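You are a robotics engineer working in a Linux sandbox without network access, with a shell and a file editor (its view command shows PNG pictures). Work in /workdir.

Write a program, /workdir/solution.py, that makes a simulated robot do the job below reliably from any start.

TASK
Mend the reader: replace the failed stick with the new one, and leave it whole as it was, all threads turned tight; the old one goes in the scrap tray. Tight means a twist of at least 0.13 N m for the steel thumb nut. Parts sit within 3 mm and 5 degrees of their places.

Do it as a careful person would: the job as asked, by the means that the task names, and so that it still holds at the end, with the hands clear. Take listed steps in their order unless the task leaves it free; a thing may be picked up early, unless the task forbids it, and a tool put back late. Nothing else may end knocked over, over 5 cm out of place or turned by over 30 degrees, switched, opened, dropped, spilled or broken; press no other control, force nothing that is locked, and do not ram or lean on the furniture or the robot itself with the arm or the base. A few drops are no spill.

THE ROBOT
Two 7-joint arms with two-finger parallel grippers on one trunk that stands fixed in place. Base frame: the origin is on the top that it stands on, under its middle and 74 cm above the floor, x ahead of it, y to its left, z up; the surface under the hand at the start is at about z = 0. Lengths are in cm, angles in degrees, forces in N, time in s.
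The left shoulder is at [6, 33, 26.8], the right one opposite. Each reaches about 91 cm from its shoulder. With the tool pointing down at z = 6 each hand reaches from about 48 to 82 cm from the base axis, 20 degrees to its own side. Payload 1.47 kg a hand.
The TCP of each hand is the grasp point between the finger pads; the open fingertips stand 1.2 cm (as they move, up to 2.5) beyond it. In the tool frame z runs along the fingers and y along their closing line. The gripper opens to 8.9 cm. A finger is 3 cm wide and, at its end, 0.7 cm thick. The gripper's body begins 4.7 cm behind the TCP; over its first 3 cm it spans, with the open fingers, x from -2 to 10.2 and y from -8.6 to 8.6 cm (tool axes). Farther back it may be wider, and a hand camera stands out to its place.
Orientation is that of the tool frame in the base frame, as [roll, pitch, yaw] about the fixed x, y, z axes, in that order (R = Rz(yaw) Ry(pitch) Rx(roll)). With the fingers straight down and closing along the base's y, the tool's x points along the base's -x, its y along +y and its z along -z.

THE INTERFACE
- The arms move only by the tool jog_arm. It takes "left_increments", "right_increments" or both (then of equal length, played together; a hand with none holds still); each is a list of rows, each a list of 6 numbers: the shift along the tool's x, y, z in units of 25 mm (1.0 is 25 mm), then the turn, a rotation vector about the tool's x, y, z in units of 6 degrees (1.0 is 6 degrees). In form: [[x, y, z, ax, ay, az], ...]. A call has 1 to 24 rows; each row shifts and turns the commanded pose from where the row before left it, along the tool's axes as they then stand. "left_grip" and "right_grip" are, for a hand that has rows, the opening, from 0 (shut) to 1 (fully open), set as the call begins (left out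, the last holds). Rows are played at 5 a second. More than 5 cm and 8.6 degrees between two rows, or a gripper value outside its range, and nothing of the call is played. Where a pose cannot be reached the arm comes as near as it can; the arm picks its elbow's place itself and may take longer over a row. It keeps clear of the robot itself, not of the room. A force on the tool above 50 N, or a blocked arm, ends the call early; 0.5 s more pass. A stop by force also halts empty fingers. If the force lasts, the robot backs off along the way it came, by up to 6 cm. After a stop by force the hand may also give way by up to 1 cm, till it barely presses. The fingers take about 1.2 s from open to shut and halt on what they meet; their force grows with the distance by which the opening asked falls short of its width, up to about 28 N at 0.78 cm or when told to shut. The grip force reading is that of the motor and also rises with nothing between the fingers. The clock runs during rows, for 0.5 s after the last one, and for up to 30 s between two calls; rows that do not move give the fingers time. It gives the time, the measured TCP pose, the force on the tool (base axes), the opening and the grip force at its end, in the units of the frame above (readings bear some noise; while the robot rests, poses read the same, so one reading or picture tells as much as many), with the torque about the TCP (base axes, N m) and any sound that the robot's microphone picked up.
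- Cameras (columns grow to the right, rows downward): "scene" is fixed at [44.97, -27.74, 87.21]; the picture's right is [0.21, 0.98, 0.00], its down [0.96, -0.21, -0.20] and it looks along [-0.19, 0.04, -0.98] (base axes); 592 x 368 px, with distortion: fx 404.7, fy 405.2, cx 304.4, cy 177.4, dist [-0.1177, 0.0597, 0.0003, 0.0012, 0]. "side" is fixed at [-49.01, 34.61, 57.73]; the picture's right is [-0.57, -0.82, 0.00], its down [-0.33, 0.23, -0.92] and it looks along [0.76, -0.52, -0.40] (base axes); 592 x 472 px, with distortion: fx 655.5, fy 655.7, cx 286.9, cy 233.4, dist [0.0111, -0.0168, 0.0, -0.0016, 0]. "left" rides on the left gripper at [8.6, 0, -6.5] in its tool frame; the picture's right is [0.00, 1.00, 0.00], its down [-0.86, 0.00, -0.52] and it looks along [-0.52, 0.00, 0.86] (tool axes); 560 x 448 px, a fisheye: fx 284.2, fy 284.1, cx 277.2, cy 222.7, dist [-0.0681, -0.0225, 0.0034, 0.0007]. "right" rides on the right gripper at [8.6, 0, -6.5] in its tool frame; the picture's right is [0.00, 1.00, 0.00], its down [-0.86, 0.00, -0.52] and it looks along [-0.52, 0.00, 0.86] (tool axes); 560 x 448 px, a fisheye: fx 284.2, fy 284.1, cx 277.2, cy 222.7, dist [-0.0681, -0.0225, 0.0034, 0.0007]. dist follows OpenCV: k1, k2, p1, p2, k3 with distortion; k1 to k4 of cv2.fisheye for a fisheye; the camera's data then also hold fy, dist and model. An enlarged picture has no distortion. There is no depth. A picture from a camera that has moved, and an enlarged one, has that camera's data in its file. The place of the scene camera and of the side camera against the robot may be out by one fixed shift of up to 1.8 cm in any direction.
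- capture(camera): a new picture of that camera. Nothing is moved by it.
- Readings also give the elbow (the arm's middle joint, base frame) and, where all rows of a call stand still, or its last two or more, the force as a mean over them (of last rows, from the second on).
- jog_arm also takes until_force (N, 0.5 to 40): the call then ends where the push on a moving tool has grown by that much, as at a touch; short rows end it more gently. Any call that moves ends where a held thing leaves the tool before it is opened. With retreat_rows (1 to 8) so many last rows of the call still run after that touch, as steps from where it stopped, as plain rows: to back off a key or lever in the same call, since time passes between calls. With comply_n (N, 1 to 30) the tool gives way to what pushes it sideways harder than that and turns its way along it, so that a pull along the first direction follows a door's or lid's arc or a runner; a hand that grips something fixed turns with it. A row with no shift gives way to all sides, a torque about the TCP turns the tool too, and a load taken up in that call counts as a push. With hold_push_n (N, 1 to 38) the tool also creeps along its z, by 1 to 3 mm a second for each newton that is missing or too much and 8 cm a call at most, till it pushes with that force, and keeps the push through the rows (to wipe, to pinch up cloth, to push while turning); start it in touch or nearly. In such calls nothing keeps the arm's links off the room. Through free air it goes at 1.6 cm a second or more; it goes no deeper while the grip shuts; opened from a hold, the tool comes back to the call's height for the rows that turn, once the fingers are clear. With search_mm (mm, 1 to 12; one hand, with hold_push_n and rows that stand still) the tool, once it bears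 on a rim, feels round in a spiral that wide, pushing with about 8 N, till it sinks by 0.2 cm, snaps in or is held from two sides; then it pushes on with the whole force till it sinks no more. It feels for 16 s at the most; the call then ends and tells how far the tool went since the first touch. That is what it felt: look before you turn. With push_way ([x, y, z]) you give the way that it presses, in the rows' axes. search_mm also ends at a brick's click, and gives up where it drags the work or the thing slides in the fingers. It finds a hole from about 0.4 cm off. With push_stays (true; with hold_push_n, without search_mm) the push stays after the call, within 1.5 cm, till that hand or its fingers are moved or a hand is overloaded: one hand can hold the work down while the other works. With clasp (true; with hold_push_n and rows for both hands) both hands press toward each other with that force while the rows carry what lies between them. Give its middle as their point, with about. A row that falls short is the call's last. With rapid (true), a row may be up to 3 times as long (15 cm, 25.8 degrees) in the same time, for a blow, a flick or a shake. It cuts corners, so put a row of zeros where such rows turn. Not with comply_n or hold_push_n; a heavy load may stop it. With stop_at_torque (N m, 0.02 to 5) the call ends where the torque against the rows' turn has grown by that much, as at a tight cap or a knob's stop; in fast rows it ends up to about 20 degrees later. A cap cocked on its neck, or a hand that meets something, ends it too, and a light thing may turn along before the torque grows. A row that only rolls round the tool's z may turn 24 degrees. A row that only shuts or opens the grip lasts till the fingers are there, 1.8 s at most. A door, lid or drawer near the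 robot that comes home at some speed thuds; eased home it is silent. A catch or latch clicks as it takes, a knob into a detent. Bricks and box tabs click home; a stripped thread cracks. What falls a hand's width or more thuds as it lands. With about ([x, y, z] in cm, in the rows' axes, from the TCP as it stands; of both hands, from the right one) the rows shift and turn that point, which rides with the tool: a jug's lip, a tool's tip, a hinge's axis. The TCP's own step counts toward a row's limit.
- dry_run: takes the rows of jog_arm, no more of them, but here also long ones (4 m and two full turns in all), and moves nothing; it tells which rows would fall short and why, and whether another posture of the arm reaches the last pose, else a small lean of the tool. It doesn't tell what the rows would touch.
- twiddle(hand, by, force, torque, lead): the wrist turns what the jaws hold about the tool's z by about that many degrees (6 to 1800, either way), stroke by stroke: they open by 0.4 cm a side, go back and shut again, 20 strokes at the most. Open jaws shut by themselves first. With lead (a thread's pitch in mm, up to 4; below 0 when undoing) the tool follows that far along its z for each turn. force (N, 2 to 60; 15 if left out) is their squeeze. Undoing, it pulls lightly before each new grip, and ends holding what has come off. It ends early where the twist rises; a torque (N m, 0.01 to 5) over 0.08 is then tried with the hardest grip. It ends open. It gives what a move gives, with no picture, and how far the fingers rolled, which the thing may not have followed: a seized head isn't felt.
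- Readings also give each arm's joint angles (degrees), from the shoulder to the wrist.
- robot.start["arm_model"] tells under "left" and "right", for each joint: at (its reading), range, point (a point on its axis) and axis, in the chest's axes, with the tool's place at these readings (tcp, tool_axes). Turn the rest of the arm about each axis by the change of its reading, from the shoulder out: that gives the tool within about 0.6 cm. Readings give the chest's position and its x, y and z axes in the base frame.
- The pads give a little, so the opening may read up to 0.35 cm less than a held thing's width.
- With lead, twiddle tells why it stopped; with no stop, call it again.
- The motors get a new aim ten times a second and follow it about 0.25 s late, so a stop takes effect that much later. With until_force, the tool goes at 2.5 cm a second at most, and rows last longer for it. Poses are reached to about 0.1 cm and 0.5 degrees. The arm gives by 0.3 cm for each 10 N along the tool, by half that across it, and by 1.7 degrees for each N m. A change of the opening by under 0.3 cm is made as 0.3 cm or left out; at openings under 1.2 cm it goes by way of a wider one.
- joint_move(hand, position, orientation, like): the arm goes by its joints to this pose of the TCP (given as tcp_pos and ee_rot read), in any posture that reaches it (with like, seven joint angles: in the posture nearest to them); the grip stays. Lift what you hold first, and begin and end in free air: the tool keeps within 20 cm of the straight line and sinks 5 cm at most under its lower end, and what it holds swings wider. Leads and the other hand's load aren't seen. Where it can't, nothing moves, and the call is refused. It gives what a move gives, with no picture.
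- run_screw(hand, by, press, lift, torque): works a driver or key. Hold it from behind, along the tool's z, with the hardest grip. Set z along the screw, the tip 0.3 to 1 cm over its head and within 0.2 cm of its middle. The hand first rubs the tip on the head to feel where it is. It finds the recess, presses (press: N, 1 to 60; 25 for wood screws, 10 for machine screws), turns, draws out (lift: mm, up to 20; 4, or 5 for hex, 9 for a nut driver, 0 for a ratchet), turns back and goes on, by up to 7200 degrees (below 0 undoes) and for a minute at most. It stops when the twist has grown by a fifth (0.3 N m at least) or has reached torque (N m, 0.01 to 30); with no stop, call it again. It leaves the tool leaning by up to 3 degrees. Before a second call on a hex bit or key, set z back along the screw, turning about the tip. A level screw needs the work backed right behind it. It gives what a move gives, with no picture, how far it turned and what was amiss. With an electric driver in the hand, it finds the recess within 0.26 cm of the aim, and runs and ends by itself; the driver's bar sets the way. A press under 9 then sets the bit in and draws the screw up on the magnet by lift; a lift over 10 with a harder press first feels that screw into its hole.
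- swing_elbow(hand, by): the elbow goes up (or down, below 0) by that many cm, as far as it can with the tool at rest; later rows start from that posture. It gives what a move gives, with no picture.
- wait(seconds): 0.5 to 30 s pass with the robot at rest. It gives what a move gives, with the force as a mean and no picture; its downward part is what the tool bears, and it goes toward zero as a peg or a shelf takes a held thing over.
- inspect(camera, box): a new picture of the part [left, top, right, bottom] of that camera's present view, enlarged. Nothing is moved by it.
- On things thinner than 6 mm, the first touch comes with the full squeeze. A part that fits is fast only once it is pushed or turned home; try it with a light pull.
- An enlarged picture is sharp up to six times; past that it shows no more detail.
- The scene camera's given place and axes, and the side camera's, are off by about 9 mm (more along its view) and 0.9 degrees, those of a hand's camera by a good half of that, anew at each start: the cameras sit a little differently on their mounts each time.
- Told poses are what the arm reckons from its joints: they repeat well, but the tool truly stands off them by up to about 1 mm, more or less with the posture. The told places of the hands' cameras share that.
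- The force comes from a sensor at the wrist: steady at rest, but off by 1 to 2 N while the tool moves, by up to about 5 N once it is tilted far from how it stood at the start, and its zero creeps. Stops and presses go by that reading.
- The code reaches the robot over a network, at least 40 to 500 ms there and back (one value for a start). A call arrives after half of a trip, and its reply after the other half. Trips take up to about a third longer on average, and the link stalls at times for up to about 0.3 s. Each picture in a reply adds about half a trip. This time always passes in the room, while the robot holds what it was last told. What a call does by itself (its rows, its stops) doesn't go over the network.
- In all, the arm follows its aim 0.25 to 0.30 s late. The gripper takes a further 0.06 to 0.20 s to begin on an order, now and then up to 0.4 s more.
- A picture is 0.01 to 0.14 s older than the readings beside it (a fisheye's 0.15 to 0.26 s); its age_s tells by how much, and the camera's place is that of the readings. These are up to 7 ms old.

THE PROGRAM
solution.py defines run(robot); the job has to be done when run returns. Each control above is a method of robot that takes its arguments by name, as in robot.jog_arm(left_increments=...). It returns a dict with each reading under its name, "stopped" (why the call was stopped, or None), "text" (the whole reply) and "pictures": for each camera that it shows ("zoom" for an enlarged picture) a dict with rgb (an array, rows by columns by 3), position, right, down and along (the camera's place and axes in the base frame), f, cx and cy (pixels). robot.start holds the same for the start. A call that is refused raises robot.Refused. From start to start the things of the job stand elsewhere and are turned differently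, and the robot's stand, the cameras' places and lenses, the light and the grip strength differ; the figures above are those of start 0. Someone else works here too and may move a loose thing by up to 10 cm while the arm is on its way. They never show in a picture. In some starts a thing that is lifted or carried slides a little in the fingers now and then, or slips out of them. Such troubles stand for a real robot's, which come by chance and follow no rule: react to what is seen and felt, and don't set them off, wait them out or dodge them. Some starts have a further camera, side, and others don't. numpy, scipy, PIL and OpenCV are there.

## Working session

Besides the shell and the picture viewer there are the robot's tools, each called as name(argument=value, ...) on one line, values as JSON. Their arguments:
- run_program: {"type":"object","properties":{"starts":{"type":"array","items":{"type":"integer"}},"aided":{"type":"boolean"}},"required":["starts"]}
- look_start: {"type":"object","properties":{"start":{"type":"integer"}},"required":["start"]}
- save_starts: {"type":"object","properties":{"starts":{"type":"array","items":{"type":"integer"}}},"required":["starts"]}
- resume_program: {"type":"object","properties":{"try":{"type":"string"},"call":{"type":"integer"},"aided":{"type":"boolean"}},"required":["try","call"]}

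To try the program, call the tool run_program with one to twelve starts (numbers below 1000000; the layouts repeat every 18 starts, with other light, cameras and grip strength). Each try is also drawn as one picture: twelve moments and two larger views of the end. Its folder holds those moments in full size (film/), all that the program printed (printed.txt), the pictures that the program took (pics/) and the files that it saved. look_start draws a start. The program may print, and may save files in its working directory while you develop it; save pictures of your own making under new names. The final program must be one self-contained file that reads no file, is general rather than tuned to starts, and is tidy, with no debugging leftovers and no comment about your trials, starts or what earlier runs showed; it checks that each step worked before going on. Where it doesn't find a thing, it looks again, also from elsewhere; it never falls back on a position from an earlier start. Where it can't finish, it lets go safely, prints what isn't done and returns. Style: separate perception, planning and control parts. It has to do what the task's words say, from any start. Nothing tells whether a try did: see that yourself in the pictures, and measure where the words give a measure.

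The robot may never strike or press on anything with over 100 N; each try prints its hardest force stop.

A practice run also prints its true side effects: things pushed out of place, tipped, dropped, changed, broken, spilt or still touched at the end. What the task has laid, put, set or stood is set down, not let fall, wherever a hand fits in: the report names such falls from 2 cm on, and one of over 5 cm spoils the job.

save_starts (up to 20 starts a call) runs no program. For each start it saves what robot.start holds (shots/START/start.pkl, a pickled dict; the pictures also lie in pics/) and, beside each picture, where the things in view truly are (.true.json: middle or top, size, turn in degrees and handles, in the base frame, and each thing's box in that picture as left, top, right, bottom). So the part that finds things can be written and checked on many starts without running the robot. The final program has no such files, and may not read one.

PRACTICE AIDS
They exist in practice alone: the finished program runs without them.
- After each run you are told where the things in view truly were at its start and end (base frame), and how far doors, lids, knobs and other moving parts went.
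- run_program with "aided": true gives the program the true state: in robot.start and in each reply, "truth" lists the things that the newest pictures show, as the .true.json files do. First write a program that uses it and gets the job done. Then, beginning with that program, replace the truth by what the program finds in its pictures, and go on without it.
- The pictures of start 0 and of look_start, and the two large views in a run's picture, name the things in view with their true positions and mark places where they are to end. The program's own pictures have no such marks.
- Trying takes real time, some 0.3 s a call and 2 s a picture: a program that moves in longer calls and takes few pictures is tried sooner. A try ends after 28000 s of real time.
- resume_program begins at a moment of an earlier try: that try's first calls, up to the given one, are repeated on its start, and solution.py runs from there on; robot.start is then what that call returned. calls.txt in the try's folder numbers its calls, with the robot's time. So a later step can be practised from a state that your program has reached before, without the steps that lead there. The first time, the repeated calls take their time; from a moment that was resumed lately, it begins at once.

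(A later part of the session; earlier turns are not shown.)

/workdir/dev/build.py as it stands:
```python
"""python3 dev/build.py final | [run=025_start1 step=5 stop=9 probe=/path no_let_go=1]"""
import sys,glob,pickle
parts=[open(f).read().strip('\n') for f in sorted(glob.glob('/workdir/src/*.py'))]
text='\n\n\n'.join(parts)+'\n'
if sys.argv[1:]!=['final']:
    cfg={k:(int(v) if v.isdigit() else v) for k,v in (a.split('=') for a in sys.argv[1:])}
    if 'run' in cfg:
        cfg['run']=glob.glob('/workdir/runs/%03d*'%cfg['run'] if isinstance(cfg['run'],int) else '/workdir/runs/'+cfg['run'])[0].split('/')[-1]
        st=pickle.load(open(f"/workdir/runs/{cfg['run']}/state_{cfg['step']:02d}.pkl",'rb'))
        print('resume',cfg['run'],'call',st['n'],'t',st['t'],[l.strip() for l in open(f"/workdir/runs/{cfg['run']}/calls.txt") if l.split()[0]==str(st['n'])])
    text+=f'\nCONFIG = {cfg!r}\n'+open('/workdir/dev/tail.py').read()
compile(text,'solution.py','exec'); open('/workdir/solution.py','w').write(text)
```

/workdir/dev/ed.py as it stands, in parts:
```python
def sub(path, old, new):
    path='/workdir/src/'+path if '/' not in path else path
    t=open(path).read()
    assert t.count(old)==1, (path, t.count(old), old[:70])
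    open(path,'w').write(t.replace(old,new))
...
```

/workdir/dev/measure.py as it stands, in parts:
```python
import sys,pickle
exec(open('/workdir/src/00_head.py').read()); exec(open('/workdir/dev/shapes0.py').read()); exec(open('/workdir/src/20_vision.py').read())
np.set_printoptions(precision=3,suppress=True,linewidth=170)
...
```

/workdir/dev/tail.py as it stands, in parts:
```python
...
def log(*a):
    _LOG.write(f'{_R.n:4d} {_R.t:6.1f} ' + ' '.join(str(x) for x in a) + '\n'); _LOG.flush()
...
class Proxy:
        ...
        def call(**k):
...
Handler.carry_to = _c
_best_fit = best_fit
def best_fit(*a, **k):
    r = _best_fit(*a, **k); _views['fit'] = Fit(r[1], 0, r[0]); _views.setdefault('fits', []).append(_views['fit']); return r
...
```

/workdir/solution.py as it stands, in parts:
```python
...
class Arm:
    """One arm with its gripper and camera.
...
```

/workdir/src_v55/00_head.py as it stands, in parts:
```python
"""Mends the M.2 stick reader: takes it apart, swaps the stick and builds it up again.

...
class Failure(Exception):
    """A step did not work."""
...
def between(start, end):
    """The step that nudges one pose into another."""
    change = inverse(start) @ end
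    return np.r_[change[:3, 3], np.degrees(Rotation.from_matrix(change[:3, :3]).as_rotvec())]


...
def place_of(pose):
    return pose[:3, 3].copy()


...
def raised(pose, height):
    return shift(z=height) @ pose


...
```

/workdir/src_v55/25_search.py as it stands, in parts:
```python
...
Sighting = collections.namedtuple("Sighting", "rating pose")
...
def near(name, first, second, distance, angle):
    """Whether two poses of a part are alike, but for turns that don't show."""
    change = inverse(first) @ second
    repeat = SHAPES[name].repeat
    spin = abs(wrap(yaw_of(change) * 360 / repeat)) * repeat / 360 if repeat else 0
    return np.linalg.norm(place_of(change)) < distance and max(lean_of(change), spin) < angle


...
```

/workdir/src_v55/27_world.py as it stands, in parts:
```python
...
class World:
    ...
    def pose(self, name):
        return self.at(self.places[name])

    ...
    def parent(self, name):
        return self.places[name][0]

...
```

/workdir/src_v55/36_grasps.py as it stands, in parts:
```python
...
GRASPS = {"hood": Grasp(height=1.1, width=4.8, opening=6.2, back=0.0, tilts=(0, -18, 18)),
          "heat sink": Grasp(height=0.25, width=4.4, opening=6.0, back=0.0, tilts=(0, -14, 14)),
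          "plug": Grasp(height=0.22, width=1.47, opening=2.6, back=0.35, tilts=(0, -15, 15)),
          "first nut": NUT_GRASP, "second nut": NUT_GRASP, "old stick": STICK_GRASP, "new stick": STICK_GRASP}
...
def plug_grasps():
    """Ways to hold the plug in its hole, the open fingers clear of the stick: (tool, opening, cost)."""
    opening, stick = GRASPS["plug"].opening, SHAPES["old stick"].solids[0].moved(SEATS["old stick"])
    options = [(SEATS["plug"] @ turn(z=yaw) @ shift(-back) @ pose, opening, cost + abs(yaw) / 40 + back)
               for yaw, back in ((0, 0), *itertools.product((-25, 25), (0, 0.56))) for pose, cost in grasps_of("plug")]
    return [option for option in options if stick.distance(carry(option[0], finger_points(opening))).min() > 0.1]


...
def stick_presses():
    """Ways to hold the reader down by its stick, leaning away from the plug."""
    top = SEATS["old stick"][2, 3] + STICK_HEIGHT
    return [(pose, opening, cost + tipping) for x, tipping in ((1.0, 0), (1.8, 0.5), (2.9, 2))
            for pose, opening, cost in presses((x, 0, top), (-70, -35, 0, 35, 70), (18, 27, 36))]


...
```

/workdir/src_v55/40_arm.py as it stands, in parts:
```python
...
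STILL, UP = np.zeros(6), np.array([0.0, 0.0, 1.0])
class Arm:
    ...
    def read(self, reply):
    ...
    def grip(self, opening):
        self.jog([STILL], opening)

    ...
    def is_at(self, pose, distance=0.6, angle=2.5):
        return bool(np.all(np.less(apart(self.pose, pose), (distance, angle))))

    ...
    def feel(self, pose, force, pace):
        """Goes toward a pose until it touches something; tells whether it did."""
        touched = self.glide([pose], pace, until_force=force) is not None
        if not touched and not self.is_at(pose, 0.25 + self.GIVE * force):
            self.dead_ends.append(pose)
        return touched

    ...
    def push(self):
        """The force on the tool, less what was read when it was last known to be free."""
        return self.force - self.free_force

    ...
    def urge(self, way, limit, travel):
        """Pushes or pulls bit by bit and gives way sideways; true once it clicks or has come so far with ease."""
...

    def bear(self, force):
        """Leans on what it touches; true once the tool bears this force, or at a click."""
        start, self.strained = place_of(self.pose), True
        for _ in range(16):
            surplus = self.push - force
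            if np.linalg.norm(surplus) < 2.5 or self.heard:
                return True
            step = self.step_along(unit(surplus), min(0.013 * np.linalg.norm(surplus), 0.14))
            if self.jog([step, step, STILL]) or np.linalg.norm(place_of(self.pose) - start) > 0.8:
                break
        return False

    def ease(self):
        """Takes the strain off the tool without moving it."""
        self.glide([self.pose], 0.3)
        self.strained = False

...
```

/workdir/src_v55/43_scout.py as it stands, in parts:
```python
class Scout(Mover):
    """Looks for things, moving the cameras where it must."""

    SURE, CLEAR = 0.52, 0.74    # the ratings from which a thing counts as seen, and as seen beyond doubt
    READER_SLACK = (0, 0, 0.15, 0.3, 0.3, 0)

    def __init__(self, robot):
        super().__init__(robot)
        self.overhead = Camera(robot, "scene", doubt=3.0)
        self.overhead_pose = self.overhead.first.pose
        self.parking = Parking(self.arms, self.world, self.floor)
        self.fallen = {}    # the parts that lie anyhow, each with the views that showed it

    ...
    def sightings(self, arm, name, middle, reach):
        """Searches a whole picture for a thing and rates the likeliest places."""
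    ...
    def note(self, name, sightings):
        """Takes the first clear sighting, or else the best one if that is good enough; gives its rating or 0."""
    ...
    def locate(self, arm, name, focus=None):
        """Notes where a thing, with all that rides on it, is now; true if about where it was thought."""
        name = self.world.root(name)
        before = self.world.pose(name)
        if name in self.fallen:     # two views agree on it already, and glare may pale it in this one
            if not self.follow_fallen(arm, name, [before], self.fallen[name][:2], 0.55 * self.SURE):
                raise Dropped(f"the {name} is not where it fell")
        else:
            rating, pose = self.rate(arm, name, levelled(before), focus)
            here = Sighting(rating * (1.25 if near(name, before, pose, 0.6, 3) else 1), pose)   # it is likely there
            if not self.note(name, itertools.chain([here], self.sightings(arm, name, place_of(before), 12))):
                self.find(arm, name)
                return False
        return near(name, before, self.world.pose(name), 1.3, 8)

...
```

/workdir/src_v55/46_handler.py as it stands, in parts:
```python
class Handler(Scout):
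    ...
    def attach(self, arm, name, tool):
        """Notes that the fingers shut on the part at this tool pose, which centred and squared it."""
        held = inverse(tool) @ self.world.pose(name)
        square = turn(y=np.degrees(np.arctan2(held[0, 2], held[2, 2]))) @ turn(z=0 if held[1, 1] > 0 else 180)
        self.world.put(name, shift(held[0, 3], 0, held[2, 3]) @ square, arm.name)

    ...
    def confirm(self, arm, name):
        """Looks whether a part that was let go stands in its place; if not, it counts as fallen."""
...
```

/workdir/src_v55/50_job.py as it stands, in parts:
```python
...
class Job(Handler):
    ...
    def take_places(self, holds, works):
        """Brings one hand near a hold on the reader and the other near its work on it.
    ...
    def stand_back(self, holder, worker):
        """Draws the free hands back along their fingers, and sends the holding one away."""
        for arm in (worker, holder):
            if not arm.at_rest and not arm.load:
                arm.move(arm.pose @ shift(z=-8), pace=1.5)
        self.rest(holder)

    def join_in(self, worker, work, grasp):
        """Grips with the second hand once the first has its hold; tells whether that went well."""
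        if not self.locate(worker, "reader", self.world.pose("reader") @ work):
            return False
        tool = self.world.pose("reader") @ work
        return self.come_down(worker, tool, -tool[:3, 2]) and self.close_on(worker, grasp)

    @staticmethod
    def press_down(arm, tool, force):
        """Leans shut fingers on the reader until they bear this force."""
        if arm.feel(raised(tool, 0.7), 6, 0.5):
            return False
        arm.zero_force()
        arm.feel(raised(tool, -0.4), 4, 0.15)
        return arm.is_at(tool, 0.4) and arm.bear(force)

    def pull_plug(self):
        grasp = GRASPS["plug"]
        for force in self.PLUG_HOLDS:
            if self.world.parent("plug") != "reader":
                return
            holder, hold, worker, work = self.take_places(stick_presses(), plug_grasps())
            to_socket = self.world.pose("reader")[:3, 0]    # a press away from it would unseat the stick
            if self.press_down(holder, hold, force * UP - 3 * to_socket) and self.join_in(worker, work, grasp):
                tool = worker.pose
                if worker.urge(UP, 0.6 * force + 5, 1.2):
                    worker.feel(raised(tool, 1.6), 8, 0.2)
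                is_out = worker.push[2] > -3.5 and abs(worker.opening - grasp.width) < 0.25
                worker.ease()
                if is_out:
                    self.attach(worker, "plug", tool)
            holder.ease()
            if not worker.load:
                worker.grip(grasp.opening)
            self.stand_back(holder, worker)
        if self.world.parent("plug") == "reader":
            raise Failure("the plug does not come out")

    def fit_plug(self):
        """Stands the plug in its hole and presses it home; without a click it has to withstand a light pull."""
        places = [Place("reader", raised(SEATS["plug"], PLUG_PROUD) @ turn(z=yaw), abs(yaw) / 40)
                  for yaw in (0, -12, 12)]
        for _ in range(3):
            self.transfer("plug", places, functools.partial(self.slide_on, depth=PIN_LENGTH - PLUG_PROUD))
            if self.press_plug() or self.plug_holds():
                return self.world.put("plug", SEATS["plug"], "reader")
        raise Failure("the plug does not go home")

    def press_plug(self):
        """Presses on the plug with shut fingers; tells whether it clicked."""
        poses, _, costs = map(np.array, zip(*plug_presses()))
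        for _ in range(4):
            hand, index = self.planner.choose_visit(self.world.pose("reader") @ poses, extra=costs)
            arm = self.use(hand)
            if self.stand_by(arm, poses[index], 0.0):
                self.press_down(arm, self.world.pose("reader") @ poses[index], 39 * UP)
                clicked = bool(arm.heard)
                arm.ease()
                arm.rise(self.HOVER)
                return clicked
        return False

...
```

```bash
cd /workdir && python3 - <<'E'
exec(open('/workdir/dev/ed.py').read())
sub('40_arm.py','''    def bear(self, force):
        """Leans on what it touches; true once the tool bears this force, or at a click."""''','''    def bear(self, force, until_click=False):
        """Leans on what it touches; true once the tool bears this force, or at a click that is awaited."""''')
sub('40_arm.py','''< 2.5 or self.heard:''','''< 2.5 or (until_click and self.heard):''')
sub('50_job.py','''    def press_down(arm, tool, force):
''','''    def press_down(arm, tool, force, until_click=False):
''')
sub('50_job.py','''arm.is_at(tool, 0.4) and arm.bear(force)''','''arm.is_at(tool, 0.4) and arm.bear(force, until_click)''')
sub('50_job.py','''@ poses[index], 39 * UP)''','''@ poses[index], 39 * UP, until_click=True)''')
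between('50_job.py','''    def pull_plug(self):''','''    def fit_plug(self):''','''    def draw_plug(self, arm, limit):
        """Pulls at the gripped plug until it is free, for a click may also be the stick's, and lifts it out."""
        tool = arm.pose
        for _ in range(3):
            if not arm.urge(UP, limit, 1.2):
                break
            if arm.push[2] > -3.5:
                arm.feel(raised(tool, 1.6), 8, 0.2)
                break
        is_out = arm.push[2] > -3.5 and abs(arm.opening - GRASPS["plug"].width) < 0.25
        arm.ease()
        if is_out:
            self.attach(arm, "plug", tool)

    def pull_plug(self):
        grasp = GRASPS["plug"]
        for force in self.PLUG_HOLDS:
            if self.world.parent("plug") != "reader":
                return
            holder, hold, worker, work = self.take_places(stick_presses(), plug_grasps())
            to_socket = self.world.pose("reader")[:3, 0]    # a press away from it would unseat the stick
            if self.press_down(holder, hold, force * UP - 3 * to_socket) and self.join_in(worker, work, grasp):
                self.draw_plug(worker, 0.6 * force + 5)
            holder.ease()
            is_lost = worker.opening < grasp.width - 0.25
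            if not worker.load:
                worker.grip(grasp.opening)
            self.stand_back(holder, worker)
            if is_lost:
                self.confirm(worker, "plug")
        if self.world.parent("plug") == "reader":
            raise Failure("the plug does not come out")

''')
sub('43_scout.py','''    SURE, CLEAR = 0.52, 0.74    # the ratings from which a thing counts as seen, and as seen beyond doubt
''','''    FAINT, SURE, CLEAR = 0.33, 0.52, 0.74   # the ratings from which a thing is glimpsed, seen, and seen beyond doubt
''')
sub('43_scout.py','''            here = Sighting(rating * (1.25 if near(name, before, pose, 0.6, 3) else 1), pose)   # it is likely there
            if not self.note(name, itertools.chain([here], self.sightings(arm, name, place_of(before), 12))):
''','''            if rating > self.FAINT and near(name, before, pose, 0.6, 3):    # where it is likely, a glimpse will do
                rating = max(1.25 * rating, self.SURE)
            elsewhere = self.sightings(arm, name, place_of(before), 12)
            if not self.note(name, itertools.chain([Sighting(rating, pose)], elsewhere)):
''')
sub('00_head.py','Mends the M.2 stick reader:','Mends the reader:')
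E
python3 dev/undefined.py; diff -r src_v55 src; cat dev/ed.py
```

```text
undefined {}
attrs set()
unused []
long lines []
diff -r src_v55/00_head.py src/00_head.py
1c1
< """Mends the M.2 stick reader: takes it apart, swaps the stick and builds it up again.
---
> """Mends the reader: takes it apart, swaps the stick and builds it up again.
diff -r src_v55/40_arm.py src/40_arm.py
177,178c177,178
<     def bear(self, force):
<         """Leans on what it touches; true once the tool bears this force, or at a click."""
---
>     def bear(self, force, until_click=False):
>         """Leans on what it touches; true once the tool bears this force, or at a click that is awaited."""
182c182
<             if np.linalg.norm(surplus) < 2.5 or self.heard:
---
>             if np.linalg.norm(surplus) < 2.5 or (until_click and self.heard):
diff -r src_v55/43_scout.py src/43_scout.py
6c6
<     SURE, CLEAR = 0.52, 0.74    # the ratings from which a thing counts as seen, and as seen beyond doubt
---
>     FAINT, SURE, CLEAR = 0.33, 0.52, 0.74   # the ratings from which a thing is glimpsed, seen, and seen beyond doubt
106,107c106,109
<             here = Sighting(rating * (1.25 if near(name, before, pose, 0.6, 3) else 1), pose)   # it is likely there
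<             if not self.note(name, itertools.chain([here], self.sightings(arm, name, place_of(before), 12))):
---
>             if rating > self.FAINT and near(name, before, pose, 0.6, 3):    # where it is likely, a glimpse will do
>                 rating = max(1.25 * rating, self.SURE)
>             elsewhere = self.sightings(arm, name, place_of(before), 12)
>             if not self.note(name, itertools.chain([Sighting(rating, pose)], elsewhere)):
diff -r src_v55/50_job.py src/50_job.py
225c225
<     def press_down(arm, tool, force):
---
>     def press_down(arm, tool, force, until_click=False):
231c231,245
<         return arm.is_at(tool, 0.4) and arm.bear(force)
---
>         return arm.is_at(tool, 0.4) and arm.bear(force, until_click)
> 
>     def draw_plug(self, arm, limit):
>         """Pulls at the gripped plug until it is free, for a click may also be the stick's, and lifts it out."""
>         tool = arm.pose
>         for _ in range(3):
>             if not arm.urge(UP, limit, 1.2):
>                 break
>             if arm.push[2] > -3.5:
>                 arm.feel(raised(tool, 1.6), 8, 0.2)
>                 break
>         is_out = arm.push[2] > -3.5 and abs(arm.opening - GRASPS["plug"].width) < 0.25
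>         arm.ease()
>         if is_out:
>             self.attach(arm, "plug", tool)
241,247c255
<                 tool = worker.pose
<                 if worker.urge(UP, 0.6 * force + 5, 1.2):
<                     worker.feel(raised(tool, 1.6), 8, 0.2)
<                 is_out = worker.push[2] > -3.5 and abs(worker.opening - grasp.width) < 0.25
<                 worker.ease()
<                 if is_out:
<                     self.attach(worker, "plug", tool)
---
>                 self.draw_plug(worker, 0.6 * force + 5)
248a257
>             is_lost = worker.opening < grasp.width - 0.25
251a261,262
>             if is_lost:
>                 self.confirm(worker, "plug")
272c283
<                 self.press_down(arm, self.world.pose("reader") @ poses[index], 39 * UP)
---
>                 self.press_down(arm, self.world.pose("reader") @ poses[index], 39 * UP, until_click=True)
def sub(path, old, new):
    path='/workdir/src/'+path if '/' not in path else path
    t=open(path).read()
    assert t.count(old)==1, (path, t.count(old), old[:70])
    open(path,'w').write(t.replace(old,new))
def between(path, start, end, new):
    path='/workdir/src/'+path if '/' not in path else path
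    t=open(path).read()
    assert t.count(start)==1, (path, t.count(start), start[:70])
    a=t.index(start); b=len(t) if end is None else t.index(end,a+1)
    open(path,'w').write(t[:a]+new+t[b:])
```

```bash
cd /workdir && python3 - <<'E'
exec(open('/workdir/dev/ed.py').read())
sub('/workdir/dev/tail.py','''_best_fit = best_fit
''','''_feel = Arm.feel; _lose = {'left': 1}
def _fl(self, pose, force, pace):
    r = _feel(self, pose, force, pace)
    if (force, pace) == (8, 0.2) and _lose['left'] and os.getcwd().split('start')[-1] in str(_CFG.get('lose', '')).split(','):
        _lose['left'] = 0; log('INJECT LOSS of the plug')
        for width in (3, 3, 0.47): self.call('jog_arm', **{self.name + '_increments': [[0] * 6], self.name + '_grip': width / 8.9})
    return r
Arm.feel = _fl
_best_fit = best_fit
''')
E
rm -rf src_v56; cp -r src src_v56; python3 dev/build.py stop=99 lose=211,212 && grep -n "^CONFIG" solution.py
```

```text
2919:CONFIG = {'stop': 99, 'lose': '211,212'}
```

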